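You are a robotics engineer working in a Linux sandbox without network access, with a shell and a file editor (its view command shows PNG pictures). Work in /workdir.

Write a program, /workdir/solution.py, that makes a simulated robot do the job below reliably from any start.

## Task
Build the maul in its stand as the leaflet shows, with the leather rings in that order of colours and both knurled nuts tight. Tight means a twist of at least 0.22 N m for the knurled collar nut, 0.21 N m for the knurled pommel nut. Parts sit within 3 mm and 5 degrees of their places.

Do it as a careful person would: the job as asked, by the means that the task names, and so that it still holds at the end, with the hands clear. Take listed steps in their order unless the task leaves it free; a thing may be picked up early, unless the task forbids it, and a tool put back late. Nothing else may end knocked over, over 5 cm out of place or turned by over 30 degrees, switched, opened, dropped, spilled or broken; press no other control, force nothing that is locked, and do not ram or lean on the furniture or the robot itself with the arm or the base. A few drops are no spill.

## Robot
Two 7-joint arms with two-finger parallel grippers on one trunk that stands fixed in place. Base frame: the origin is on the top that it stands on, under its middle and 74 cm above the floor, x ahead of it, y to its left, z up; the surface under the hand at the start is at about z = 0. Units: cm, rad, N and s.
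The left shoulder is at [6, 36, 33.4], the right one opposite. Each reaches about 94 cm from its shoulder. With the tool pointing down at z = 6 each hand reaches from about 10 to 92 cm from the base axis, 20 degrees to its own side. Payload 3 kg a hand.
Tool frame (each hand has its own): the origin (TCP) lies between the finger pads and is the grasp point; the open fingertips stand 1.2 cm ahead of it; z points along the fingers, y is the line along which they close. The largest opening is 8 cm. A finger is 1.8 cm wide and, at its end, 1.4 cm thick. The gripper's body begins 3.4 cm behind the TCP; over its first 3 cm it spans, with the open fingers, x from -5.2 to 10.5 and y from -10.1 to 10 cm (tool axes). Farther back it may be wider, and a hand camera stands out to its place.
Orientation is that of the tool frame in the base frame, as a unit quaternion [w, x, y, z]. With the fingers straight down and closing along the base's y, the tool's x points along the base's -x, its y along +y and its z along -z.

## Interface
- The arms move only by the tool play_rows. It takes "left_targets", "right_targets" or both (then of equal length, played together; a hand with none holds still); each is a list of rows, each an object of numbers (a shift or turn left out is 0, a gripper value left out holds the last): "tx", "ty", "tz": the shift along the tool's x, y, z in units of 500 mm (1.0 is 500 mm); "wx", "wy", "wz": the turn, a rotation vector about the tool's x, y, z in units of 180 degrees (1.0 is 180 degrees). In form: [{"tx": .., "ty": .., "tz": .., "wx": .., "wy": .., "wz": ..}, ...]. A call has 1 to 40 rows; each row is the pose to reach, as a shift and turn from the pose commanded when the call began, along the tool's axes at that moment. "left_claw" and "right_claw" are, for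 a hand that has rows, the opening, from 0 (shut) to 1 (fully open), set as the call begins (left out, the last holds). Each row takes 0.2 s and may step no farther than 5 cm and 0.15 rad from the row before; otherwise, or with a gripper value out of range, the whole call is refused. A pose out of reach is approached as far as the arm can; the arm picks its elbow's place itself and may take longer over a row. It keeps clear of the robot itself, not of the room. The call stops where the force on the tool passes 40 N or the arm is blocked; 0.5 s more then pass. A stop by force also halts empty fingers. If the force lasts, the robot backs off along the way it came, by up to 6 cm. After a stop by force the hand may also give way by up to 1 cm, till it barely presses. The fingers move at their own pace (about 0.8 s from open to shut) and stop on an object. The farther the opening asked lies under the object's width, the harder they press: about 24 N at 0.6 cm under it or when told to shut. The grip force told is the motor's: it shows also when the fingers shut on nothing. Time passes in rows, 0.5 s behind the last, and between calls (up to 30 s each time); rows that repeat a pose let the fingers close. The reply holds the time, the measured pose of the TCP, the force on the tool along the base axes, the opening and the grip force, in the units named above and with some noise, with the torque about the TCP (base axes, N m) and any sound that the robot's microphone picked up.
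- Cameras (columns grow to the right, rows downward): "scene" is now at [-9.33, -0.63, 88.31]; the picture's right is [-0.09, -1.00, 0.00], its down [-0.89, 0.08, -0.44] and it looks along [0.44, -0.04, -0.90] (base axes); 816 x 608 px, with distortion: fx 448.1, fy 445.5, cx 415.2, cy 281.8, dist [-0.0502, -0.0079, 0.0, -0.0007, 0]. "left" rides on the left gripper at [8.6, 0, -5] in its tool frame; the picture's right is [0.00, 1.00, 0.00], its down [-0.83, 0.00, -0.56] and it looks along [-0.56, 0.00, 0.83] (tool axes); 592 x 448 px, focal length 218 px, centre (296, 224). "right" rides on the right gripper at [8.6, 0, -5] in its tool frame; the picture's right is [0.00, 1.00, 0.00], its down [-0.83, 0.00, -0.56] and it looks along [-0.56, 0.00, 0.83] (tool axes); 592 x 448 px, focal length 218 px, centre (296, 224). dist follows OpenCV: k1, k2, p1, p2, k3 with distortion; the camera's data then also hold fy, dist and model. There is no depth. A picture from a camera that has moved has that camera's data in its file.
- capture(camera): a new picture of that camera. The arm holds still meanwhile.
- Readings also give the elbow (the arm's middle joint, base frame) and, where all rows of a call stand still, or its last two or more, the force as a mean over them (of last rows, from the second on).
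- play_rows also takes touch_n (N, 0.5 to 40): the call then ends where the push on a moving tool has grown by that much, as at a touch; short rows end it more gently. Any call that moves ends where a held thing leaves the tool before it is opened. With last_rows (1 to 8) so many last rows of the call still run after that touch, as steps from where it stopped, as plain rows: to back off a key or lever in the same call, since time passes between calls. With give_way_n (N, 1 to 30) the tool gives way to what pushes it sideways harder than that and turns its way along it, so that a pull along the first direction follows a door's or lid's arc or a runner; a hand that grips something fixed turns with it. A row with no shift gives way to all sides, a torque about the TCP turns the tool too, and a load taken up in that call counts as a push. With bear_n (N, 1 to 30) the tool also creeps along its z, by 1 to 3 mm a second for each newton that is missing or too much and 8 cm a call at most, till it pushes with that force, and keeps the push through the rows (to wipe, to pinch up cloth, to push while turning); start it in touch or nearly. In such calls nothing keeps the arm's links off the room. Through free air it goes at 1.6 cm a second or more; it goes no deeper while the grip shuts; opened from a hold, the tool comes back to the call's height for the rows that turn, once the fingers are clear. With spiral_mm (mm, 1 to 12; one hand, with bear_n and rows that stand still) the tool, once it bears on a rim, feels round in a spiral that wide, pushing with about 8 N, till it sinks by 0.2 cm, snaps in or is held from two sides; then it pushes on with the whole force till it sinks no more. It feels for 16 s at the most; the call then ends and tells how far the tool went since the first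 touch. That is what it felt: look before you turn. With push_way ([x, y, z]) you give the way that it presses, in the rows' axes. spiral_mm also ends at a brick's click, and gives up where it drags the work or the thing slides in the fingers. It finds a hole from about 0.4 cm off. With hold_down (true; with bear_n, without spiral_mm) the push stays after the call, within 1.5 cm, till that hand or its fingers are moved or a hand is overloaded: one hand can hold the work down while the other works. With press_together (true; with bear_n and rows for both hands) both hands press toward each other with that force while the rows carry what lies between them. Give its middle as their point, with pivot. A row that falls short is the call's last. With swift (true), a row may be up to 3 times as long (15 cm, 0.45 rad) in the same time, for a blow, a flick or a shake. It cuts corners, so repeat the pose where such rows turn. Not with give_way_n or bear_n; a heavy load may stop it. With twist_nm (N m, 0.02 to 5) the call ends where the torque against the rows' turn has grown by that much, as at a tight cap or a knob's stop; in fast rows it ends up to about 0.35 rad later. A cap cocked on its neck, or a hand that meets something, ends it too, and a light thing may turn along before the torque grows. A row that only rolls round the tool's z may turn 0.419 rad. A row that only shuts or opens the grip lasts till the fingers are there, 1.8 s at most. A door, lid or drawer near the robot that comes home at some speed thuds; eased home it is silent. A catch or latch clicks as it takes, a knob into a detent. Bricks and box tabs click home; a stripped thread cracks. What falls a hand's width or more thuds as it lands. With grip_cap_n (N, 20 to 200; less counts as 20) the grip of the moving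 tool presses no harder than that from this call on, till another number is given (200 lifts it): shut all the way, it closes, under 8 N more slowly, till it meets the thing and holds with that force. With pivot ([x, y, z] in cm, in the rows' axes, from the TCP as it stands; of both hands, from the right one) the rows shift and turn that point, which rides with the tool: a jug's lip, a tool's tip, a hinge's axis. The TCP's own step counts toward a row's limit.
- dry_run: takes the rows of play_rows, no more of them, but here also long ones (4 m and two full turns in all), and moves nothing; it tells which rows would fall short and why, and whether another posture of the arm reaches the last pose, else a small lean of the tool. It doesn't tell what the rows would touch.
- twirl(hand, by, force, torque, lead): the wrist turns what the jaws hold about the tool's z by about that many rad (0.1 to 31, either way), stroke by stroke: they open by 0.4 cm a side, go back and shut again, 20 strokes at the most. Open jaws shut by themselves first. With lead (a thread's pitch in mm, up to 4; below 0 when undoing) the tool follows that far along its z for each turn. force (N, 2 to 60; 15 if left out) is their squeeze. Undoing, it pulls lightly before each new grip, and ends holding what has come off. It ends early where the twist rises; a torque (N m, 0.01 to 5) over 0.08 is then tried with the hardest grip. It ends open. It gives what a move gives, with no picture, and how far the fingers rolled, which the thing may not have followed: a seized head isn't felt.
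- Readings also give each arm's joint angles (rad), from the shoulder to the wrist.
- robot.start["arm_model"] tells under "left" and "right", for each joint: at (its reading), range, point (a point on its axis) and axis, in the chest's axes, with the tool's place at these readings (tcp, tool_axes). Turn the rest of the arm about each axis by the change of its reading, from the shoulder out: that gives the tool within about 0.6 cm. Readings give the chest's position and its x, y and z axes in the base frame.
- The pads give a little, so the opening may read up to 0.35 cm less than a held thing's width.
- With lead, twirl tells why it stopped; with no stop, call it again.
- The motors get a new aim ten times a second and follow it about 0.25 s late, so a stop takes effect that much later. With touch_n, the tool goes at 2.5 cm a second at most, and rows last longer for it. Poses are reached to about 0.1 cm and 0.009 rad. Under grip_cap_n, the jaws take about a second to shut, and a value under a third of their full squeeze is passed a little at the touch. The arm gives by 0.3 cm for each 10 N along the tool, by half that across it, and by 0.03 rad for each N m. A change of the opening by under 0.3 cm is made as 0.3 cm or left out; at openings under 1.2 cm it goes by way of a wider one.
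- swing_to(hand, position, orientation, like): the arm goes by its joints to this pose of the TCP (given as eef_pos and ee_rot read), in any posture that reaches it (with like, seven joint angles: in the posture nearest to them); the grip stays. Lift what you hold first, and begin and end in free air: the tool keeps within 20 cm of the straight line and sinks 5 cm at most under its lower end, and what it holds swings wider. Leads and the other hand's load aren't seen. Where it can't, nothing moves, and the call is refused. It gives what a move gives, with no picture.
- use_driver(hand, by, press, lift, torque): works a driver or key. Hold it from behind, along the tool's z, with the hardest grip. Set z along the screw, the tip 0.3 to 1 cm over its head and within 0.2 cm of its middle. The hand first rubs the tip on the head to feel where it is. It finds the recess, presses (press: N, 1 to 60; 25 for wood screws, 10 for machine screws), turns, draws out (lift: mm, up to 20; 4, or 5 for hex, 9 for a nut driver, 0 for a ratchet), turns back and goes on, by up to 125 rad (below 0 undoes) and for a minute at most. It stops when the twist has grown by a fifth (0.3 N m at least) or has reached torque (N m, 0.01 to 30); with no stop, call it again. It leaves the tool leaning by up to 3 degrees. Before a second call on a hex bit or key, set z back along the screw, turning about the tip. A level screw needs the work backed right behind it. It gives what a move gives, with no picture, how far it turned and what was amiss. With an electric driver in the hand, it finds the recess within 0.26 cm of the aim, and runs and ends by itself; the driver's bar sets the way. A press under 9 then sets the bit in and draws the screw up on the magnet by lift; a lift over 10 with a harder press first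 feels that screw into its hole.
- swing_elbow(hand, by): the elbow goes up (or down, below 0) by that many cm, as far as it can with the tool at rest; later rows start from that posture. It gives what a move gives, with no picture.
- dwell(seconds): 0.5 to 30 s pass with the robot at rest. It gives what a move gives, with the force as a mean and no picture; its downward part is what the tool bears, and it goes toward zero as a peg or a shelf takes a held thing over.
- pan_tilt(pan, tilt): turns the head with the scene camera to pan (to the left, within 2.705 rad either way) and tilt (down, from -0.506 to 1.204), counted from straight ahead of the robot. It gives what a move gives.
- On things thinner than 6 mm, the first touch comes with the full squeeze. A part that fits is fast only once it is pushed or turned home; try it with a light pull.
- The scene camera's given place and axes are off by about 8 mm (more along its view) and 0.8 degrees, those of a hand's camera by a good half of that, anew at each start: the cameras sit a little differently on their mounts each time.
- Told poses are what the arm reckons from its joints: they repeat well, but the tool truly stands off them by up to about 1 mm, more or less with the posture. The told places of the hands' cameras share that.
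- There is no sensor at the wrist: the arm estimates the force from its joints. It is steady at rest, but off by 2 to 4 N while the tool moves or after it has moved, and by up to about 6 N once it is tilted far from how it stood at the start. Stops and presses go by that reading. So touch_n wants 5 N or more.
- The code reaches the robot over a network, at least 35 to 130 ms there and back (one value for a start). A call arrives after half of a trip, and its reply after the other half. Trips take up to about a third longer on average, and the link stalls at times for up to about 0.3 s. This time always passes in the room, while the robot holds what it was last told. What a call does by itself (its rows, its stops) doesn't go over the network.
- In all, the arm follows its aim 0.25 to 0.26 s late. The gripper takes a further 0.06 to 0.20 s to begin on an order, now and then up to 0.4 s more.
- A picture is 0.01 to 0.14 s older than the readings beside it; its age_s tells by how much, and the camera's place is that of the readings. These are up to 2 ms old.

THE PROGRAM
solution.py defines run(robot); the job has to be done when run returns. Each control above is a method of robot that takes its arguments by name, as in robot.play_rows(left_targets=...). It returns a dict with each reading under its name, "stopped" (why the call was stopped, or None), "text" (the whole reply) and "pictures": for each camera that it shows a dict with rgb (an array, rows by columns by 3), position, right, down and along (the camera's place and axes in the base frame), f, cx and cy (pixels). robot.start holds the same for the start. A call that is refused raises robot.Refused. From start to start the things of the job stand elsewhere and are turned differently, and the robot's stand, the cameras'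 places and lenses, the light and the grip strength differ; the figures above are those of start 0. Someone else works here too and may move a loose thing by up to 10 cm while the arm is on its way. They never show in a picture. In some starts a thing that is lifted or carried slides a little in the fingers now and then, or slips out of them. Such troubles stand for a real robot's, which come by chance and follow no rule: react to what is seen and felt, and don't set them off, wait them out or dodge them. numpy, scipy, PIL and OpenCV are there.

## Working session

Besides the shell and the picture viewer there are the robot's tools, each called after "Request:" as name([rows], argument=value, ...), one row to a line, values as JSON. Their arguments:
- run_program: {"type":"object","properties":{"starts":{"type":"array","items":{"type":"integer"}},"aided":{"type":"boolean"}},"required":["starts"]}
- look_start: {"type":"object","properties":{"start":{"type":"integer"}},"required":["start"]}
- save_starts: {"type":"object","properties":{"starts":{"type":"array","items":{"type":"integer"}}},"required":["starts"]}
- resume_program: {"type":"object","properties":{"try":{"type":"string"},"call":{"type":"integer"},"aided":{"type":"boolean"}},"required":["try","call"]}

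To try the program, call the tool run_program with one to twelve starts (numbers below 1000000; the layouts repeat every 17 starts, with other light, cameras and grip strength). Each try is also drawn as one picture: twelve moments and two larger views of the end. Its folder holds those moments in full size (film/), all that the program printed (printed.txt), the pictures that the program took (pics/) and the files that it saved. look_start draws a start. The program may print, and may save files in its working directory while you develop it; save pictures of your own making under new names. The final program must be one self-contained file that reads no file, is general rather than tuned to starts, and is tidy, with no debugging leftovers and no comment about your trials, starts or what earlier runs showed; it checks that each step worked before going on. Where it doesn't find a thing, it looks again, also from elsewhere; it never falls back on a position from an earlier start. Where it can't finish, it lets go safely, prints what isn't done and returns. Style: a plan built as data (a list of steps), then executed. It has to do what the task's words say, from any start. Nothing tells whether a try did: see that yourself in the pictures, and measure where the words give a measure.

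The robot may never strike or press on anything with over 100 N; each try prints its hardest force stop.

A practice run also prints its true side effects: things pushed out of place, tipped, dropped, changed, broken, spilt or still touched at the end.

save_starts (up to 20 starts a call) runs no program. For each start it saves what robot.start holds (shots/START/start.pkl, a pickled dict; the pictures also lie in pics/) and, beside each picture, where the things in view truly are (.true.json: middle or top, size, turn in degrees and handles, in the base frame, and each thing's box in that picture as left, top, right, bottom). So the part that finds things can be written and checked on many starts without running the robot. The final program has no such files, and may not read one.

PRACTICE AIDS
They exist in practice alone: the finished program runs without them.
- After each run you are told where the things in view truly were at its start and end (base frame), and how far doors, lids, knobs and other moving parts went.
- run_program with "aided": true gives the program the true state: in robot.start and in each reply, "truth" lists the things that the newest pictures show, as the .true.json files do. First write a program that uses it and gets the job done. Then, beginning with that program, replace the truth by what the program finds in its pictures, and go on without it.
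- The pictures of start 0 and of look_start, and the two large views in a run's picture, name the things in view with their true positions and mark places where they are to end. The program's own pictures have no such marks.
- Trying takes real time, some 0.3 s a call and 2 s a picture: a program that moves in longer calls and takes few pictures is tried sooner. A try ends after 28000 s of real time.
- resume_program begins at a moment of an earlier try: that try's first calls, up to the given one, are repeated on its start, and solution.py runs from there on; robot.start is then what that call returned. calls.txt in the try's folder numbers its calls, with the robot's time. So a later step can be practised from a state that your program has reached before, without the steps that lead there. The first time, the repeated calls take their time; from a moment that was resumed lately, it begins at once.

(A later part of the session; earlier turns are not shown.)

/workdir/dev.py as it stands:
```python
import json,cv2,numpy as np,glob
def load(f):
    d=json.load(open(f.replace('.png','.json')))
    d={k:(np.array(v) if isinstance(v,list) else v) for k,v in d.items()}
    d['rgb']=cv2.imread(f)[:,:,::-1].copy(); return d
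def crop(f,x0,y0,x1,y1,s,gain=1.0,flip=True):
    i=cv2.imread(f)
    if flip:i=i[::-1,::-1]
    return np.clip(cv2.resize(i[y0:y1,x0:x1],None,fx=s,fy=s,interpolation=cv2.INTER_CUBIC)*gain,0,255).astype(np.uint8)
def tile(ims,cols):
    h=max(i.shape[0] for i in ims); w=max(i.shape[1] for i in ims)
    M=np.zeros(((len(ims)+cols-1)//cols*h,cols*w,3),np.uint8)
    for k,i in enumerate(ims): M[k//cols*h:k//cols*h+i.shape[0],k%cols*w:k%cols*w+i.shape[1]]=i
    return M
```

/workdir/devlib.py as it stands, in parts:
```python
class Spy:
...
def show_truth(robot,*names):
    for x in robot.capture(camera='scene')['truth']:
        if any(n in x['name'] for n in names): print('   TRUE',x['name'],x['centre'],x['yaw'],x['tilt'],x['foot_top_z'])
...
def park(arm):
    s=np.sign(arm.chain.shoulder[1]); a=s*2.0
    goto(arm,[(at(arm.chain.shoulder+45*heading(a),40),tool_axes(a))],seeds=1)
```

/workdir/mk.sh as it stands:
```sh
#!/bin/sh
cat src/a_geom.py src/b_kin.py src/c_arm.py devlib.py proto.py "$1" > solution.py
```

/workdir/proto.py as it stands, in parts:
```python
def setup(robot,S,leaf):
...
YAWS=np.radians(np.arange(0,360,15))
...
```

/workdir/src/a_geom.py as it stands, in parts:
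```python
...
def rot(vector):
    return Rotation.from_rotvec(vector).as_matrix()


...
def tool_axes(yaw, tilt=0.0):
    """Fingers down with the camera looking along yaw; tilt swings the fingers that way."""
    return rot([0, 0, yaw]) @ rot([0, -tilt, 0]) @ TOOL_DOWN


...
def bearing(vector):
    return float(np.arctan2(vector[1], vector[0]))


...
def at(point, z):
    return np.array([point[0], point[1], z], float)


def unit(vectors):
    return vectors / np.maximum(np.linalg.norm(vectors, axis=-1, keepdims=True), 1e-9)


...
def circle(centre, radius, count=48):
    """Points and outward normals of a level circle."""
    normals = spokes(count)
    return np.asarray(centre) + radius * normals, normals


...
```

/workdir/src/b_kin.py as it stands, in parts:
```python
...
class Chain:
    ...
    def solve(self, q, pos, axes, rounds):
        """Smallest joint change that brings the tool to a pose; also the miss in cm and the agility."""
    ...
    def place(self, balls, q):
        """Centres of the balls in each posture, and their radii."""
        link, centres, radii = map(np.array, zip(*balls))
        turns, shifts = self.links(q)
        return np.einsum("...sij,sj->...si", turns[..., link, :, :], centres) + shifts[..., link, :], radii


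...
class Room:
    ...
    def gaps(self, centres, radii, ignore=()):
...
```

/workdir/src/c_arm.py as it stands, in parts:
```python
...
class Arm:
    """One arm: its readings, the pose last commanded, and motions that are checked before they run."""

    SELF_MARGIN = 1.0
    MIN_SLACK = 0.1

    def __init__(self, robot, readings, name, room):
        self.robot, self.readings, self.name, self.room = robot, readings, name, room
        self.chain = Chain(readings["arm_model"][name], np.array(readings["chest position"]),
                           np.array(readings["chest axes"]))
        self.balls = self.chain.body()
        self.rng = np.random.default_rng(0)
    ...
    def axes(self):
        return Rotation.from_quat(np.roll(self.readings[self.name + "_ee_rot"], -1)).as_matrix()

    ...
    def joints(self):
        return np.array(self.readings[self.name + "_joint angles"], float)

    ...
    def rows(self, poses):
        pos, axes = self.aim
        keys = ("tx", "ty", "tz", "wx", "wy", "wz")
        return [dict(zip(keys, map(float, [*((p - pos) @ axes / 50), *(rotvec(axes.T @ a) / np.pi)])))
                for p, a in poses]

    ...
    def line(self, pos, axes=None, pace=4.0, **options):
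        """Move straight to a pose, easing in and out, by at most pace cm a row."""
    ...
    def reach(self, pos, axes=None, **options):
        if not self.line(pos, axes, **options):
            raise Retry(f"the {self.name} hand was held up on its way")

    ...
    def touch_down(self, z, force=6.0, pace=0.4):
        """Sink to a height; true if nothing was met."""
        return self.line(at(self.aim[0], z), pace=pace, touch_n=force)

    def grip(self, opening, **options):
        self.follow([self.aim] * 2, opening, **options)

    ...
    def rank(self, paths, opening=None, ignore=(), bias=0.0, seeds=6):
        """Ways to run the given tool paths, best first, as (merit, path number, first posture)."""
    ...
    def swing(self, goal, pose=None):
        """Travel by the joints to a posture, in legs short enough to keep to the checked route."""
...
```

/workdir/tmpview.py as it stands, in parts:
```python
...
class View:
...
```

View /workdir/v/a.png

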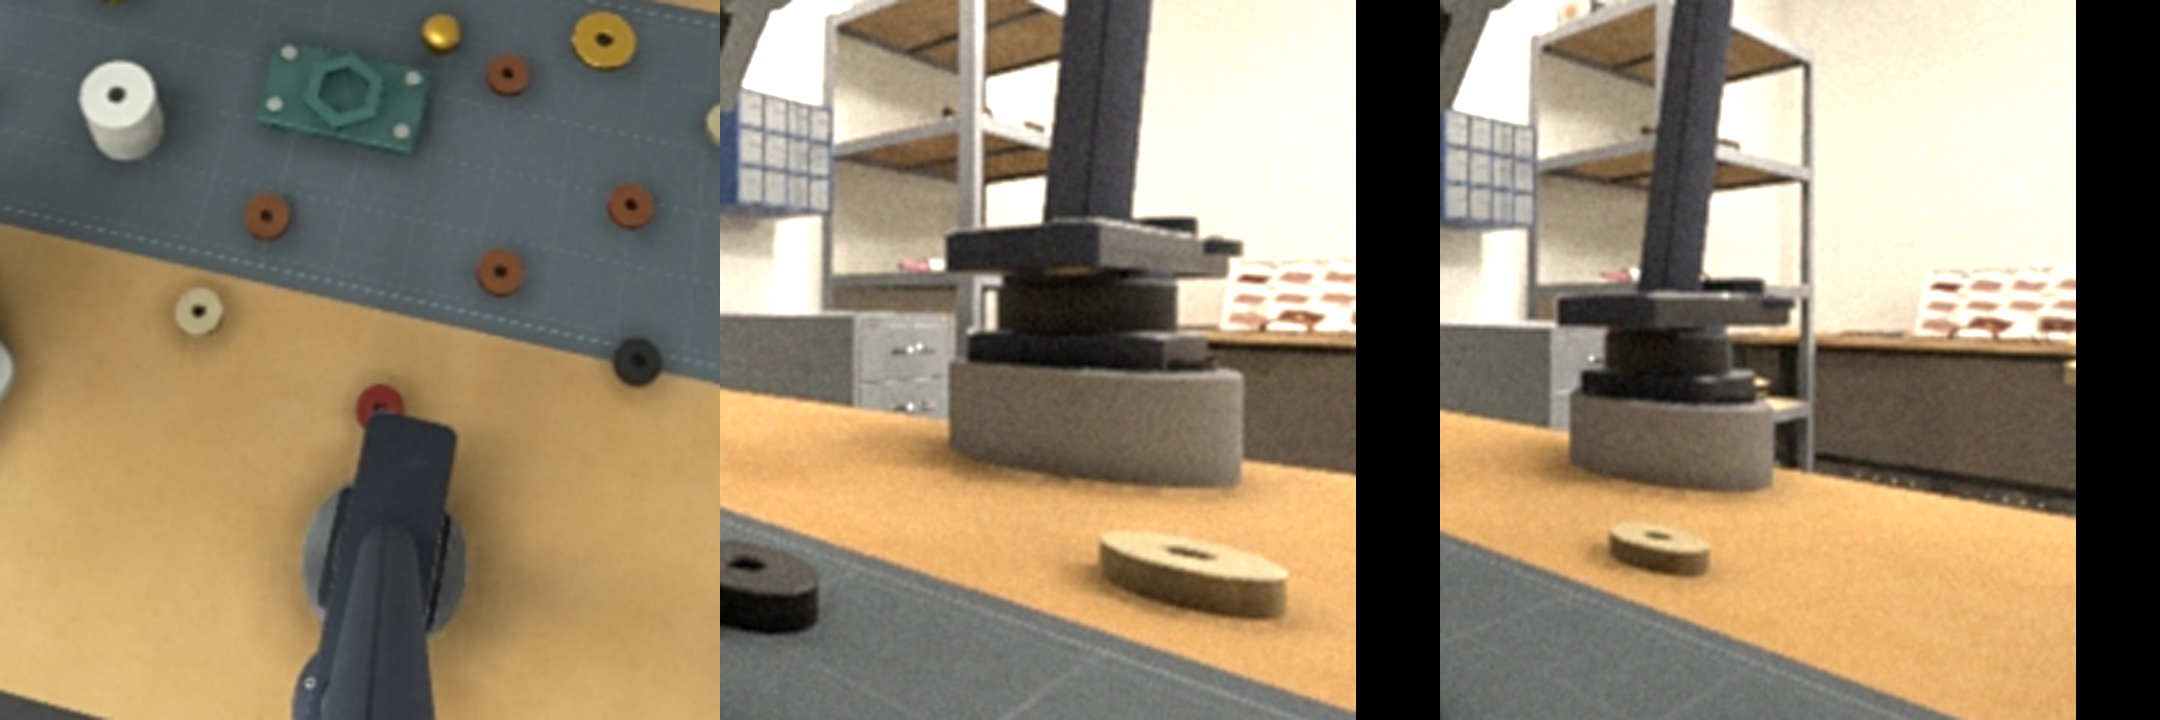

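```bash
cd /workdir && cat > t10.py <<'E'
exec(open('tmpview.py').read())
m=np.load('m1.npy')
A=View(load('runs/014_start1/pics/126_left.png'),m); B=View(load('runs/014_start1/pics/123_left.png'),m)
def ray(v,X,Y):
    u=591-(380+X/3-.5); w=447-(120+Y/3-.5)
    d=v.R@np.array([(u-v.pic['cx']+.5)/v.pic['f'],(w-v.pic['cy']+.5)/v.pic['f'],1]); return v.p,unit(d)
def sray(f,u,w):
    p=load(f); x=np.array([(u-p['cx'])/p['f'],(w-p['cy'])/p['fy']]); y=x.copy()
    for _ in range(5): r=y@y; y=x/(1+p['dist'][0]*r+p['dist'][1]*r*r)
    return p['position'],unit(y[0]*p['right']+y[1]*p['down']+p['along'])
def tri(*R):
    M=sum(np.eye(3)-np.outer(d,d) for p,d in R); return np.linalg.solve(M,sum((np.eye(3)-np.outer(d,d))@p for p,d in R)).round(2)
f='shots/14/pics/000_scene.png'
print('FL top',tri(ray(A,380,222),ray(B,216,292),sray(f,300+370/3,300+413/3)))
print('FR top',tri(ray(A,230,233),ray(B,120,297),sray(f,300+457/3,300+428/3)))
print('FL bot',tri(ray(A,380,266),ray(B,216,323)))
def onz(r,z): return (r[0]+r[1]*(z-r[0][2])/r[1][2]).round(2)
def ony(r,y): return (r[0]+r[1]*(y-r[0][1])/r[1][1]).round(2)
def onx(r,x): return (r[0]+r[1]*(x-r[0][0])/r[1][0]).round(2)
for n,(X,Y) in dict(FLt=(380,222),FLb=(380,266),footb=(400,484),foott=(400,370),lowFL=(445,340),poleFLb=(375,222),poleFLt=(385,0)).items(): print(n,[ony(ray(A,X,Y),y) for y in (1.5,2.5,3.5)])
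print(onz(ray(A,400,484),0),onz(sray(f,300+380/3,300+408/3),1))
E
python3 t10.py
```

```text
FL top [ 5.51  2.83 10.93]
FR top [ 5.94 -2.24 10.79]
FL bot [6.06 2.63 9.22]
FLt [array([ 2.15,  1.5 , 11.25]), array([ 5.5,  2.5, 10.9]), array([ 8.85,  3.5 , 10.54])]
FLb [array([2.07, 1.5 , 9.32]), array([5.43, 2.5 , 9.13]), array([8.79, 3.5 , 8.95])]
footb [array([-0.65,  1.5 , -0.64]), array([2.95, 2.5 , 0.05]), array([6.54, 3.5 , 0.73])]
foott [array([-0.43,  1.5 ,  4.64]), array([3.15, 2.5 , 4.86]), array([6.72, 3.5 , 5.09])]
lowFL [array([-6.32,  1.5 ,  5.92]), array([-2.23,  2.5 ,  6.03]), array([1.86, 3.5 , 6.15])]
poleFLb [array([ 2.69,  1.5 , 11.21]), array([ 6.  ,  2.5 , 10.86]), array([ 9.3 ,  3.5 , 10.51])]
poleFLt [array([ 1.97,  1.5 , 21.02]), array([ 5.34,  2.5 , 19.81]), array([ 8.71,  3.5 , 18.61])]
[ 2.7   2.43 -0.  ] [7.48 3.23 1.  ]
```

```bash
cd /workdir && cat >> t10.py <<'E'
print('---')
import pickle
def proj(p,P,m):
    R0=np.stack([p['right'],p['down'],p['along']],1); R=R0@rot(m[3:]); c=(P-p['position']-R0@m[:3])@R; x=c[...,:2]/c[...,2:]
    k1,k2,p1,p2,k3=p['dist']; r=(x**2).sum(-1,keepdims=True); x=x*(1+k1*r+k2*r*r)
    return x*[p['f'],p['fy']]+[p['cx'],p['cy']]
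ims=[]
for s in (14,9,3,5):
    p=load(f'shots/{s}/pics/000_scene.png'); T=json.load(open(f'shots/{s}/pics/000_scene.true.json'))['things']
    T=[t for t in T if 'leather' in t['name'] or 'washer' in t['name'] or 'butt' in t['name']]
    P=np.array([t['centre'] for t in T]); U=np.array([[(t['box'][0]+t['box'][2])/2,(t['box'][1]+t['box'][3])/2] for t in T])
    r=least_squares(lambda m:np.r_[(proj(p,P,m)-U).ravel(),m[:3]/.8,m[3:]/.014],np.zeros(6),loss='soft_l1'); print(s,r.x.round(3),np.abs(r.fun).mean())
    for z in (10.8,4.6):
        X,Y=np.meshgrid(np.arange(14,-12,-.05),np.arange(10,-10,-.05),indexing='ij'); uv=(proj(p,np.stack([X,Y,X*0+z],-1),r.x)-.5).astype(np.float32)
        i=np.clip(cv2.remap(p['rgb'],uv[...,0],uv[...,1],cv2.INTER_CUBIC)[:,:,::-1]*1.4,0,255).astype(np.uint8).copy()
        for x in range(-10,14,2):
            for y in range(-8,10,2): cv2.circle(i,((10-y)*20,(14-x)*20),3 if x==y==0 else 1,(0,0,255),-1)
        ims.append(i)
cv2.imwrite('v/a.png',tile(ims[::2]+ims[1::2],4))
E
python3 t10.py | tail -4
```

```text
14 [ 0.32  -0.172  1.24   0.011  0.015  0.003] 0.3792272647535809
9 [ 0.152  0.016 -0.393  0.002  0.002  0.001] 0.22179193533974165
3 [-0.075  0.387 -0.238 -0.002  0.001  0.002] 0.26735325126560566
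5 [ 0.57   0.003  0.268 -0.004 -0.003 -0.008] 0.31646121784585496
```

View /workdir/v/a.png

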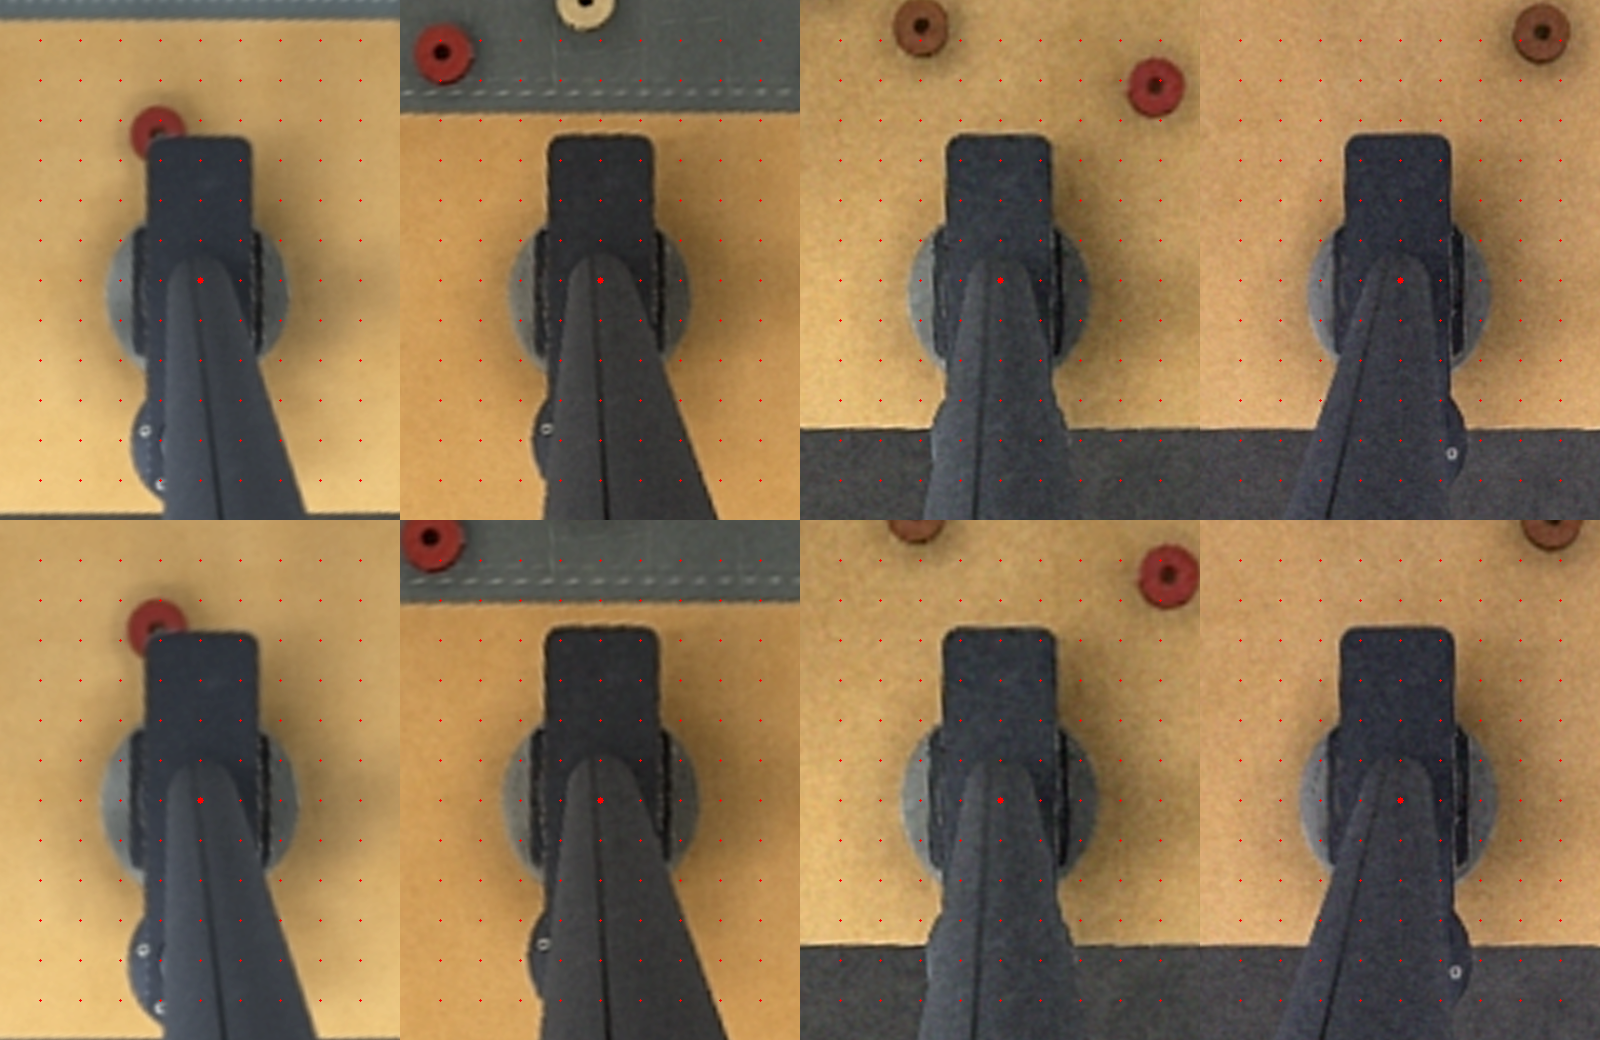

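```bash
cd /workdir
cat > r2.py <<'E'
def run(robot):
    robot=Spy(robot,False); S=np.array([30.,4.5]); room,L,R=setup(robot,S,(55,0))
    del room.posts['rod']
    for a in (L,R): a.reach(at(a.pos,34))
    park(R); arm=L
    for yaw,tilt,z in ((180,0,1.5),(180,15,1.5),(180,22,1.55),(180,27,1.6),(0,-45,1.65),(0,-52,1.65)):
        A=tool_axes(np.radians(yaw),np.radians(tilt))
        P=[[(np.array(p,float),A) for p in ((17,2.2,12),(17,2.2,7),(17,2.2,4))]]
        o=arm.rank(P,4.6,seeds=30)
        if not o: print(yaw,tilt,'none'); continue
        arm.swing(o[0][2],P[0][0]); arm.grip(4.8)
        arm.line(np.array([13.5,2.2,5])); ok=arm.touch_down(z); print(yaw,tilt,'down',ok,arm.pos)
        d=robot.r.dry_run(left_targets=arm.rows([(np.array([x,2.2,z]),A) for x in np.arange(13,8.4,-.5)])); print(d['text'][:500])
        ok=arm.line(at((9.0,2.2),arm.aim[0][2]),pace=.3,touch_n=5); print('  in',ok,arm.pos,arm.force)
        arm.line(at((13.5,2.2),arm.aim[0][2]+.1)); arm.line(np.array([17,2.2,12]))
E
./mk.sh r2.py
```

```text
(no output)
```

Request:
run_program(starts=[14], aided=true)

```text
start 14: the program ran to its end; ended at 113 s after 53 calls; force stops 0; side effects: none; picture: runs/021_start14/film.png
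truly, at the start (base frame, cm): maul core middle [23.8, 37.4, 10.2], turned 91.0 degrees; wide brass washer middle [40.2, -9.0, 0.4], turned -29.0 degrees; nylon head middle [25.2, 24.6, 3.0], turned -99.0 degrees; black leather ring middle [50.6, -19.0, 0.5], turned 123.0 degrees; cream leather ring middle [13.0, 15.6, 0.5], turned 136.0 degrees; brown leather ring middle [27.2, -12.5, 0.5], turned 123.0 degrees; brown leather ring middle [20.3, -4.1, 0.5], turned 14.0 degrees; red leather ring middle [9.3, 2.2, 0.5], turned -147.0 degrees; brown leather ring middle [20.6, 12.8, 0.5], turned -115.0 degrees; brown leather ring middle [35.6, -2.2, 0.5], turned -164.0 degrees; cream leather ring middle [35.1, -19.0, 0.5], turned 80.0 degrees; black leather ring middle [16.2, -14.2, 0.5], turned 106.0 degrees; butt plate middle [35.8, 37.5, 0.4], turned -129.0 degrees; knurled collar nut middle [36.9, 29.4, 0.8], turned 134.0 degrees; knurled pommel nut middle [37.7, 3.3, 1.1], turned -87.0 degrees; maul leaflet middle [55.5, 6.9, 13.3], turned -88.0 degrees
truly, at the end (base frame, cm): maul core middle [23.8, 37.4, 10.2], turned 91.0 degrees; wide brass washer middle [40.2, -9.0, 0.4], turned -29.0 degrees; nylon head middle [25.2, 24.6, 3.0], turned -99.0 degrees; black leather ring middle [50.6, -19.0, 0.5], turned 123.0 degrees; cream leather ring middle [13.0, 15.6, 0.5], turned 136.0 degrees; brown leather ring middle [27.2, -12.5, 0.5], turned 123.0 degrees; brown leather ring middle [20.3, -4.1, 0.5], turned 14.0 degrees; red leather ring middle [9.3, 2.2, 0.5], turned -147.0 degrees; brown leather ring middle [20.6, 12.8, 0.5], turned -115.0 degrees; brown leather ring middle [35.6, -2.2, 0.5], turned -164.0 degrees; cream leather ring middle [35.1, -19.0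, 0.5], turned 80.0 degrees; black leather ring middle [16.2, -14.2, 0.5], turned 106.0 degrees; butt plate middle [35.8, 37.5, 0.4], turned -129.0 degrees; knurled collar nut middle [36.9, 29.4, 0.8], turned 134.0 degrees; knurled pommel nut middle [37.7, 3.3, 1.1], turned -87.0 degrees; maul leaflet middle [55.5, 6.9, 13.3], turned -88.0 degrees
180 0 down True [13.48  2.2   1.57]
every row is in reach
  in True [9.02 2.18 1.49] [ 1.8  1.  -0.8]
180 15 down True [13.45  2.17  1.51]
every row is in reach
  in True [9.01 2.18 1.51] [-0.9  0.1 -0.4]
180 22 down True [13.48  2.18  1.59]
every row is in reach
  in True [9.02 2.17 1.53] [-0.9  0.5 -1. ]
180 27 down True [13.5   2.17  1.63]
every row is in reach
  in True [9.01 2.23 1.6 ] [ 0.1  0.8 -1.6]
0 -45 down True [13.5   2.21  1.63]
every row is in reach
  in True [9.   2.16 1.61] [-1.   1.1 -1.5]
0 -52 down True [13.5   2.16  1.66]
every row is in reach
  in True [8.97 2.16 1.68] [-0.7  1.2 -2.1]
```

View /workdir/runs/021_start14/film.png

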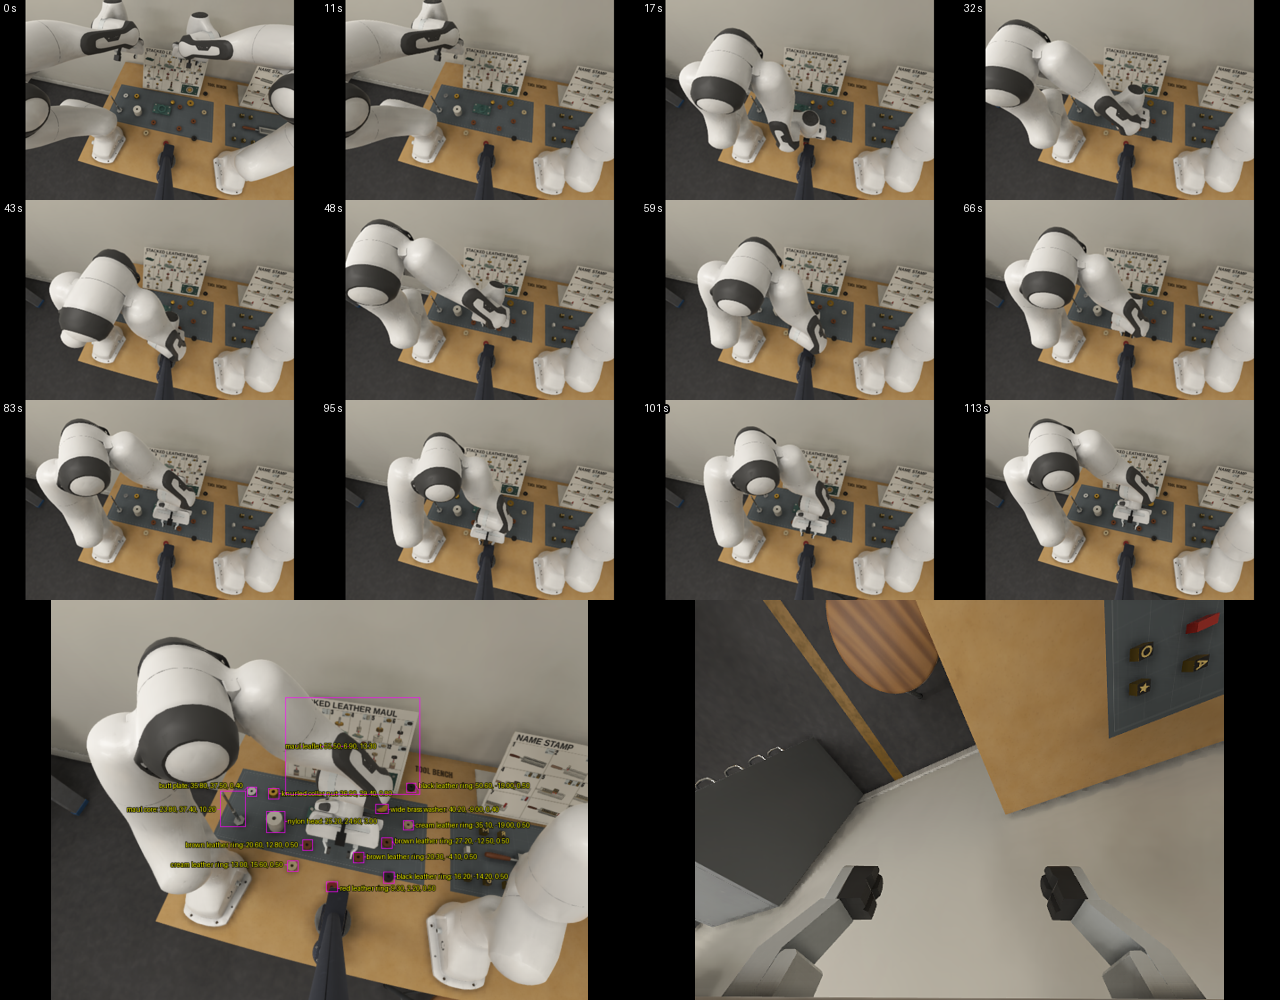

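```bash
cd /workdir
cat > r2.py <<'E'
def run(robot):
    robot=Spy(robot,False); S=np.array([36.,4.5]); room,L,R=setup(robot,S,(61,-.6))
    seat=14.6; last=R
    for n,xy,h,gz in (('red',(9.8,-21.8),1,1.35),('brown',(44,.7),1,1.35),('brown',(36.7,-7),1,1.35),('cream',(16.4,7.3),1,1.35),('black',(41.2,-23.3),1,1.35),('butt',(28.1,15.9),.8,1.35),('pommel',(34.8,16.3),2.2,1.5)):
        op=4.8
        P=[[(at(xy,z),tool_axes(y)) for z in (11,6,gz)] for y in YAWS]
        arm=last; o=arm.rank(P,op,seeds=12)
        if not o: park(arm); arm=arm.other; o=arm.rank(P,op,seeds=12)
        last=arm
        m,i,q=o[0]; arm.swing(q,P[i][0])
        arm.reach(at(xy,gz+4),opening=op); robot.capture(camera=arm.name)
        arm.touch_down(gz); arm.grip(0); print(n,arm.name,'grip',arm.pos,arm.width); robot.capture(camera=arm.name); arm.reach(at(xy,11))
        arm.load=[(0,0,.85,1.6)]
        P=[[(at(S,z),tool_axes(y)) for z in (24+gz,19)] for y in YAWS]
        m,i,q=arm.rank(P,ignore=('rod',))[0]; arm.swing(q,P[i][0]); arm.load=[]
        robot.capture(camera=arm.name)
        arm.reach(at(S,22.0+gz))
        ok=arm.touch_down(max(19.2,seat+gz)); robot.capture(camera=arm.name); print(ok,arm.pos,arm.force)
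        if n=='pommel': break
        arm.grip(op); arm.reach(at(S,27)); seat+=h
    robot.verbose=True; show_truth(robot,'pommel','butt','core'); print(arm.joints)
E
./mk.sh r2.py
```

```text
(no output)
```

Request:
resume_program(try="runs/020_start1", call=292, aided=true)

```text
start 1: the program crashed; ended at 641 s after 6 calls; force stops 0; side effects: none; picture: runs/022_start1/film.png
truly, at the start (base frame, cm): maul core middle [59.9, 31.3, 10.2], turned -16.0 degrees; wide brass washer middle [42.9, 25.7, 0.4], turned 9.0 degrees; nylon head middle [14.1, 20.8, 3.0], turned 160.0 degrees; black leather ring middle [26.9, 2.3, 0.5], turned 98.0 degrees; cream leather ring middle [27.4, 31.3, 0.5], turned -12.0 degrees; brown leather ring middle [31.0, -24.6, 0.5], turned 38.0 degrees; brown leather ring middle [26.9, -13.1, 0.5], turned 7.0 degrees; red leather ring middle [9.8, -21.8, 0.5], turned 72.0 degrees; brown leather ring middle [44.0, 0.7, 0.5], turned -72.0 degrees; brown leather ring middle [36.7, -7.0, 0.5], turned 100.0 degrees; cream leather ring middle [16.4, 7.3, 0.5], turned 80.0 degrees; black leather ring middle [41.2, -23.3, 0.5], turned 101.0 degrees; butt plate middle [28.1, 15.9, 0.4], turned 44.0 degrees; knurled collar nut middle [29.4, 24.6, 0.8], turned 118.0 degrees; knurled pommel nut middle [34.8, 16.3, 1.1], turned -174.0 degrees; maul leaflet middle [61.0, -0.6, 13.3], turned -92.0 degrees
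truly, at the end (base frame, cm): cream leather ring middle [16.4, 7.3, 0.5], turned 80.0 degrees; black leather ring middle [41.2, -23.3, 0.5], turned 101.0 degrees; letter k type middle [26.0, -43.5, 1.3], turned -90.0 degrees; letter g type middle [26.0, -49.5, 1.3], turned -90.0 degrees; blank spacer middle [35.0, -43.5, 1.1], turned -90.0 degrees; letter m type middle [43.0, -49.5, 1.3], turned -90.0 degrees
#6 640.8 play_ l [9.83, -21.77, 10.69] F [-0.6, 0.2, 0.8] M [0.06, -0.05, 0.05] w 4.79 0.1 left hand out of reach, approached as far as the arm can: row 1 (row 1: the arm would meet the robot's body; short by 1.1 cm and 0.0 rad) 
Traceback (most recent call last):
  File "solution.py", line 483, in run
    arm.reach(at(xy,gz+4),opening=op); robot.capture(camera=arm.name)
    ~~~~~~~~~^^^^^^^^^^^^^^^^^^^^^^^^
  File "solution.py", line 300, in reach
    raise Retry(f"the {self.name} hand was held up on its way")
<run_path>.Retry: the left hand was held up on its way
```

```bash
cd /workdir && cat > r2.py <<'E'
def why(arm,q):
    c,r=arm.chain.place(arm.balls,q); o,orr=arm.other.chain.place(arm.other.balls,arm.other.joints)
    link=np.array([b[0] for b in arm.balls]); ol=np.array([b[0] for b in arm.other.balls])
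    D=np.linalg.norm(c[:,None]-o,axis=2)-r[:,None]-orr; D[link<2]=99; i,j=np.unravel_index(D.argmin(),D.shape)
    out=f'other {D.min():.1f} link{link[i]}#{i} at {c[i].round(0)} vs link{ol[j]}#{j}'
    for n in ('foot','bracket','pole'):
        ig=[k for k in [*arm.room.posts,*arm.room.solids] if k!=n]
        g=np.array([arm.room.gaps(c[None,k:k+1],r[k:k+1],ig)[0] if link[k]>1 else 99 for k in range(len(r))]); out+=f' | {n} {g.min():.1f} link{link[g.argmin()]} {c[g.argmin()].round(0)}'
    return out
def run(robot):
    robot=Spy(robot,False); S=np.array([36.,4.5]); room,L,R=setup(robot,S,(61,-.6))
    arm=L; print(arm.joints,np.degrees(bearing(-arm.axes[:,0])),why(arm,arm.joints))
    xy=(9.8,-21.8)
    L.line(at((16,-18),16))
    P=[[(at(xy,z),tool_axes(y,t)) for z in (11,6,1.4)] for y in YAWS for t in np.radians([0,15,-15,-30])]
    o=arm.rank(P,4.6,seeds=8); seen=set()
    for m,i,q in o:
        if i in seen: continue
        seen.add(i)
        if len(seen)%3!=1: continue
        print('cand',round(m,1),int(np.degrees(YAWS[i//4])),[0,15,-15,-30][i%4],q.round(1))
        try: arm.swing(q,P[i][0])
        except Retry as e: print(e); continue
        zs=np.arange(10,1,-1.)
        d=robot.r.dry_run(left_targets=arm.rows([(at(xy,z),P[i][0][1]) for z in zs])); print('  ',d['text'][:200])
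        q=arm.joints[None]
        for z in (11,6,1.4):
            q=arm.chain.solve(q,at(xy,z)[None],P[i][0][1][None],4)[0]; print('    ',z,why(arm,q[0]))
E
./mk.sh r2.py
```

```text
(no output)
```

Request:
resume_program(try="runs/022_start1", call=298)

```text
start 1: the program ran to its end; ended at 654 s after 11 calls; force stops 0; side effects: none; picture: runs/023_start1/film.png
truly, at the start (base frame, cm): maul core middle [59.9, 31.3, 10.2], turned -16.0 degrees; wide brass washer middle [42.9, 25.7, 0.4], turned 9.0 degrees; nylon head middle [14.1, 20.8, 3.0], turned 160.0 degrees; black leather ring middle [26.9, 2.3, 0.5], turned 98.0 degrees; cream leather ring middle [27.4, 31.3, 0.5], turned -12.0 degrees; brown leather ring middle [31.0, -24.6, 0.5], turned 38.0 degrees; brown leather ring middle [26.9, -13.1, 0.5], turned 7.0 degrees; red leather ring middle [9.8, -21.8, 0.5], turned 72.0 degrees; brown leather ring middle [44.0, 0.7, 0.5], turned -72.0 degrees; brown leather ring middle [36.7, -7.0, 0.5], turned 100.0 degrees; cream leather ring middle [16.4, 7.3, 0.5], turned 80.0 degrees; black leather ring middle [41.2, -23.3, 0.5], turned 101.0 degrees; butt plate middle [28.1, 15.9, 0.4], turned 44.0 degrees; knurled collar nut middle [29.4, 24.6, 0.8], turned 118.0 degrees; knurled pommel nut middle [34.8, 16.3, 1.1], turned -174.0 degrees; maul leaflet middle [61.0, -0.6, 13.3], turned -92.0 degrees
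truly, at the end (base frame, cm): maul core middle [36.0, 4.5, 11.4], turned -32.0 degrees; brown leather ring middle [36.0, 4.5, 14.1], turned 71.0 degrees; red leather ring middle [9.8, -21.8, 0.5], turned 72.0 degrees; brown leather ring middle [44.0, 0.7, 0.5], turned -72.0 degrees; cream leather ring middle [16.4, 7.3, 0.5], turned 80.0 degrees; butt plate middle [28.1, 15.9, 0.4], turned 44.0 degrees; letter k type middle [26.0, -43.5, 1.3], turned -90.0 degrees; blank spacer middle [35.0, -43.5, 1.1], turned -90.0 degrees
  14.] | pole 6.1 link6 [11. -9. 29.]
     6 other 4.2 link7#44 at [  9. -23.  14.] vs link0#0 | foot 8.9 link7 [  4. -17.  12.] | bracket 6.2 link5 [18. -8. 23.] | pole 5.2 link6 [11. -9. 24.]
     1.4 other 3.5 link7#44 at [  9. -23.   9.] vs link0#0 | foot 7.8 link7 [  4. -16.  10.] | bracket 2.9 link6 [11. -9. 20.] | pole 4.4 link6 [11. -9. 20.]
cand 4.2 270 15 [ 0.8  0.5  0.6  2.2 -0.8  0.3  0.5]
   every row is in reach
     11 other 4.5 link7#44 at [ 10. -23.  19.] vs link1#5 | foot 9.5 link7 [ 10. -12.  14.] | bracket 6.9 link7 [ 10. -12.  14.] | pole 7.1 link6 [ 12. -13.  30.]
     6 other 4.2 link7#44 at [ 10. -23.  14.] vs link0#0 | foot 7.4 link7 [ 10. -12.   9.] | bracket 6.9 link7 [ 10. -12.   9.] | pole 6.6 link6 [ 12. -13.  25.]
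     1.4 other 3.3 link7#34 at [  2. -20.   7.] vs link0#2 | foot 7.2 link7 [ 10. -12.   4.] | bracket 3.1 link6 [ 16. -10.  20.] | pole 6.0 link6 [ 13. -13.  21.]
cand 3.4 225 0 [ 1.5  0.4  0.   2.1 -0.   0.6 -0.8]
   left hand would fall short: row 1, 2, 3, 4, 5, 6, 7, 8, 9 (row 1: the arm would meet the robot's body; short by 0.8 cm and 0.0 rad; no clear posture reaches the last pose from here; it does with the t
     11 other 1.6 link6#30 at [ 10. -22.  37.] vs link2#9 | foot 11.6 link7 [  4. -16.  17.] | bracket 10.4 link7 [  4. -16.  17.] | pole 4.8 link4 [ 5.  9. 58.]
     6 other 2.7 link7#44 at [  7. -24.  13.] vs link0#0 | foot 8.8 link7 [  4. -16.  12.] | bracket 9.9 link5 [ 17. -13.  27.] | pole 4.1 link3 [ 2. 12. 56.]
     1.4 other 2.1 link7#44 at [  7. -24.   8.] vs link0#0 | foot 7.7 link7 [  4. -16.   7.] | bracket 5.3 link5 [ 17. -13.  22.] | pole 1.7 link3 [ 2. 10. 54.]
cand 3.2 255 0 [ 1.5  0.4 -0.   2.1  0.   0.6 -0.3]
   left hand would fall short: row 1, 2, 3, 4, 5, 6, 7, 8, 9 (row 1: the arm would meet the robot's body; short by 0.7 cm and 0.0 rad; no clear posture reaches the last pose from here; it does with the t
     11 other 1.6 link6#30 at [ 10. -22.  37.] vs link2#9 | foot 13.0 link7 [ 12. -13.  16.] | bracket 8.3 link7 [ 12. -13.  16.] | pole 3.8 link4 [ 4.  9. 57.]
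     6 other 2.2 link7#44 at [  9. -25.  13.] vs link0#0 | foot 10.5 link7 [ 12. -13.  11.] | bracket 8.3 link7 [ 12. -13.  11.] | pole 3.3 link4 [ 4.  7. 54.]
     1.4 other 1.5 link7#44 at [  9. -25.   8.] vs link0#0 | foot 9.8 link7 [ 12. -13.   7.] | bracket 5.3 link5 [ 16. -12.  22.] | pole 1.8 link3 [ 1. 10. 53.]
cand 2.7 14 -30 [1.2 0.5 0.2 2.1 0.7 0.7 1.1]
swing_to was refused: it found no way there; nothing moved
```

```bash
cd /workdir && head -c 2500 runs/023_start1/printed.txt
```

```text
[ 1.51   0.433 -0.005  2.115  0.003  0.592 -0.855] -135.07760811965662 other 1.7 link6#30 at [ 10. -22.  36.] vs link2#9 | foot 11.4 link7 [  4. -16.  17.] | bracket 10.3 link7 [  4. -16.  20.] | pole 4.8 link4 [ 5.  9. 57.]
cand 4.8 239 15 [ 1.1  0.4  0.4  2.3  0.   0.3 -0.7]
   every row is in reach
     11 other 4.5 link7#44 at [  9. -23.  19.] vs link1#5 | foot 11.6 link7 [  4. -17.  17.] | bracket 8.3 link7 [ 15. -13.  14.] | pole 6.1 link6 [11. -9. 29.]
     6 other 4.2 link7#44 at [  9. -23.  14.] vs link0#0 | foot 8.9 link7 [  4. -17.  12.] | bracket 6.2 link5 [18. -8. 23.] | pole 5.2 link6 [11. -9. 24.]
     1.4 other 3.5 link7#44 at [  9. -23.   9.] vs link0#0 | foot 7.8 link7 [  4. -16.  10.] | bracket 2.9 link6 [11. -9. 20.] | pole 4.4 link6 [11. -9. 20.]
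cand 4.2 270 15 [ 0.8  0.5  0.6  2.2 -0.8  0.3  0.5]
   every row is in reach
     11 other 4.5 link7#44 at [ 10. -23.  19.] vs link1#5 | foot 9.5 link7 [ 10. -12.  14.] | bracket 6.9 link7 [ 10. -12.  14.] | pole 7.1 link6 [ 12. -13.  30.]
     6 other 4.2 link7#44 at [ 10. -23.  14.] vs link0#0 | foot 7.4 link7 [ 10. -12.   9.] | bracket 6.9 link7 [ 10. -12.   9.] | pole 6.6 link6 [ 12. -13.  25.]
     1.4 other 3.3 link7#34 at [  2. -20.   7.] vs link0#2 | foot 7.2 link7 [ 10. -12.   4.] | bracket 3.1 link6 [ 16. -10.  20.] | pole 6.0 link6 [ 13. -13.  21.]
cand 3.4 225 0 [ 1.5  0.4  0.   2.1 -0.   0.6 -0.8]
   left hand would fall short: row 1, 2, 3, 4, 5, 6, 7, 8, 9 (row 1: the arm would meet the robot's body; short by 0.8 cm and 0.0 rad; no clear posture reaches the last pose from here; it does with the t
     11 other 1.6 link6#30 at [ 10. -22.  37.] vs link2#9 | foot 11.6 link7 [  4. -16.  17.] | bracket 10.4 link7 [  4. -16.  17.] | pole 4.8 link4 [ 5.  9. 58.]
     6 other 2.7 link7#44 at [  7. -24.  13.] vs link0#0 | foot 8.8 link7 [  4. -16.  12.] | bracket 9.9 link5 [ 17. -13.  27.] | pole 4.1 link3 [ 2. 12. 56.]
     1.4 other 2.1 link7#44 at [  7. -24.   8.] vs link0#0 | foot 7.7 link7 [  4. -16.   7.] | bracket 5.3 link5 [ 17. -13.  22.] | pole 1.7 link3 [ 2. 10. 54.]
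cand 3.2 255 0 [ 1.5  0.4 -0.   2.1  0.   0.6 -0.3]
   left hand would fall short: row 1, 2, 3, 4, 5, 6, 7, 8, 9 (row 1: the arm would meet the robot's body; short by 0.7 cm and 0.0 rad; no clear posture reaches the last pose from here; it does with the t
     11 other 1.6 link6#30 at [ 10. -22.  37.] vs link2#9 | foot 13.0 link7 [ 12. -13.  16.] | bracket 8.3 link7 [ 12. -13.  16.] | pole 3.8 link4 [ 4.  9. 57.]
```

```bash
cd /workdir && sed -i 's/SELF_MARGIN = 1.0/SELF_MARGIN = 2.5/' src/c_arm.py
cat > r2.py <<'E'
def run(robot):
    robot=Spy(robot,False); S=np.array([36.,4.5]); room,L,R=setup(robot,S,(61,-.6))
    seat=14.6; last=L
    for n,xy,h,gz in (('red',(9.8,-21.8),1,1.45),('brown',(44,.7),1,1.35),('brown',(36.7,-7),1,1.35),('cream',(16.4,7.3),1,1.35),('black',(41.2,-23.3),1,1.35),('butt',(28.1,15.9),.8,1.35),('pommel',(34.8,16.3),2.2,1.5)):
        op=4.8; t=.26 if n=='red' else 0
        P=[[(at(xy,z),tool_axes(y,t)) for z in (11,6,gz)] for y in YAWS]
        arm=last; o=arm.rank(P,op,seeds=12)
        if not o: park(arm); arm=arm.other; o=arm.rank(P,op,seeds=12)
        last=arm
        m,i,q=o[0]; arm.swing(q,P[i][0])
        arm.reach(at(xy,gz+4),opening=op); robot.capture(camera=arm.name)
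        arm.touch_down(gz); arm.grip(0); print(n,arm.name,'grip',arm.pos,arm.width); robot.capture(camera=arm.name); arm.reach(at(xy,11))
        arm.load=[(0,0,.85,1.6)]
        P=[[(at(S,z),tool_axes(y,t)) for z in (24+gz,19.4)] for y in YAWS]
        m,i,q=arm.rank(P,ignore=('rod',))[0]; arm.swing(q,P[i][0]); arm.load=[]
        robot.capture(camera=arm.name)
        arm.reach(at(S,22.0+gz))
        ok=arm.touch_down(max(19.4,seat+gz)); robot.capture(camera=arm.name); print(ok,arm.pos,arm.force)
        if n=='pommel': break
        arm.grip(op); arm.reach(at(S,27)); seat+=h
    robot.verbose=True; show_truth(robot,'pommel','butt','core'); print(arm.joints)
E
./mk.sh r2.py
```

```text
(no output)
```

Request:
resume_program(try="runs/022_start1", call=292, aided=true)

```text
start 1: the program ran to its end; ended at 803 s after 117 calls; force stops 0; side effects: maul pommel is still touched; picture: runs/024_start1/film.png
truly, at the start (base frame, cm): maul core middle [59.9, 31.3, 10.2], turned -16.0 degrees; wide brass washer middle [42.9, 25.7, 0.4], turned 9.0 degrees; nylon head middle [14.1, 20.8, 3.0], turned 160.0 degrees; black leather ring middle [26.9, 2.3, 0.5], turned 98.0 degrees; cream leather ring middle [27.4, 31.3, 0.5], turned -12.0 degrees; brown leather ring middle [31.0, -24.6, 0.5], turned 38.0 degrees; brown leather ring middle [26.9, -13.1, 0.5], turned 7.0 degrees; red leather ring middle [9.8, -21.8, 0.5], turned 72.0 degrees; brown leather ring middle [44.0, 0.7, 0.5], turned -72.0 degrees; brown leather ring middle [36.7, -7.0, 0.5], turned 100.0 degrees; cream leather ring middle [16.4, 7.3, 0.5], turned 80.0 degrees; black leather ring middle [41.2, -23.3, 0.5], turned 101.0 degrees; butt plate middle [28.1, 15.9,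 0.4], turned 44.0 degrees; knurled collar nut middle [29.4, 24.6, 0.8], turned 118.0 degrees; knurled pommel nut middle [34.8, 16.3, 1.1], turned -174.0 degrees; maul leaflet middle [61.0, -0.6, 13.3], turned -92.0 degrees
truly, at the end (base frame, cm): maul core middle [36.0, 4.5, 11.4], turned -32.0 degrees; nylon head middle [36.1, 4.5, 6.0], turned 126.0 degrees; black leather ring middle [36.0, 4.5, 11.1], turned 66.0 degrees; cream leather ring middle [36.0, 4.6, 12.1], turned -60.0 degrees; brown leather ring middle [36.0, 4.5, 14.1], turned 72.0 degrees; brown leather ring middle [36.0, 4.5, 13.1], turned 6.0 degrees; red leather ring middle [36.0, 4.6, 15.1], turned -19.0 degrees; brown leather ring middle [44.0, 0.7, 0.5], turned -72.0 degrees; brown leather ring middle [36.0, 4.6, 16.1], turned 112.0 degrees; cream leather ring middle [36.0, 4.5, 17.1], turned 81.0 degrees; black leather ring middle [36.0, 4.6, 18.1], turned 101.0 degrees; butt plate middle [36.0, 4.5, 19.0], turned 14.0 degrees; knurled collar nut middle [36.0, 4.5, 9.8], turned 60.0 degrees; knurled pommel nut middle [36.0, 4.5, 22.2], turned -143.0 degrees; maul leaflet middle [61.0, -0.6, 13.3], turned -92.0 degrees
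82.5 play_ r [36.02, 4.52, 20.98] F [-0.6, 0.0, 1.7] M [0.05, -0.16, 0.3] w 4.82 0.0 hardest press of base, trunk or arm so far: 43 N stops so far: 1 
#102 784.0 play_ r [36.01, 4.5, 27.03] F [1.6, -0.3, 1.7] M [0.07, 0.04, -0.07] w 4.82 0.0 hardest press of base, trunk or arm so far: 43 N stops so far: 1 
#103 786.1 swing r [27.24, 15.73, 26.26] F [0.9, -1.9, 0.1] M [0.17, -0.03, 0.09] w 4.82 0.0 hardest press of base, trunk or arm so far: 43 N stops so far: 1 ('dq', np.float64(0.09))
#104 788.4 swing r [34.75, 16.29, 10.97] F [1.2, -2.9, 1.0] M [0.27, 0.05, 0.12] w 4.82 0.1 hardest press of base, trunk or arm so far: 43 N stops so far: 1 ('dq', np.float64(0.02))
#105 789.9 play_ r [34.76, 16.28, 5.5] F [0.0, -1.4, 2.0] M [0.21, 0.04, 0.06] w 4.82 0.0 hardest press of base, trunk or arm so far: 43 N stops so far: 1 
#107 794.0 play_ r [34.77, 16.27, 1.53] F [-1.1, -2.5, 0.8] M [0.34, -0.3, 0.16] w 4.82 0.1 hardest press of base, trunk or arm so far: 43 N stops so far: 1 
#108 795.3 play_ r [34.78, 16.28, 1.54] F [-0.8, -1.5, 2.2] M [0.25, -0.25, 0.16] w 2.77 23.1 hardest press of base, trunk or arm so far: 43 N stops so far: 1 
pommel right grip [34.78 16.28  1.54] 2.77
#110 797.0 play_ r [34.77, 16.3, 11.01] F [-0.2, -2.5, -0.9] M [0.28, -0.11, -0.21] w 2.77 23.3 hardest press of base, trunk or arm so far: 43 N stops so far: 1 
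#111 798.7 swing r [34.9, 9.49, 27.37] F [-0.1, -1.3, 0.9] M [0.15, 0.02, -0.04] w 2.77 22.8 hardest press of base, trunk or arm so far: 43 N stops so far: 1 ('dq', np.float64(0.01))
#112 799.8 swing r [36.03, 4.45, 25.49] F [0.1, -0.5, 0.8] M [-0.02, -0.02, 0.02] w 2.77 22.5 hardest press of base, trunk or arm so far: 43 N stops so far: 1 ('dq', np.float64(0.03))
#114 801.0 play_ r [36.01, 4.5, 23.5] F [1.8, -1.9, 0.1] M [0.27, 0.12, 0.03] w 2.77 22.7 hardest press of base, trunk or arm so far: 43 N stops so far: 1 
#115 802.8 play_ r [36.03, 4.51, 22.62] F [-0.8, -2.4, 2.6] M [0.28, -0.12, 0.13] w 2.77 23.0 hardest press of base, trunk or arm so far: 43 N stops so far: 1 stopped in row 6 (right hand): the force on the tool changed by as much as was asked; the commanded pose now lies on the row's line, as far along as the tool got 
False [36.03  4.51 22.62] [-0.8 -2.4  2.6]
   TRUE maul core [36.0, 4.5, 11.4] -32.0 0 [1.2, 21.6]
   TRUE butt plate [36.0, 4.5, 19.0] 14.0 0 [18.6, 19.4]
   TRUE knurled pommel nut [36.0, 4.5, 22.2] -143.0 0 [21.1, 23.3]
[ 9.630e-01  1.700e-02 -3.000e-02  2.344e+00 -2.000e-03  7.800e-01
 -6.390e-01]
```

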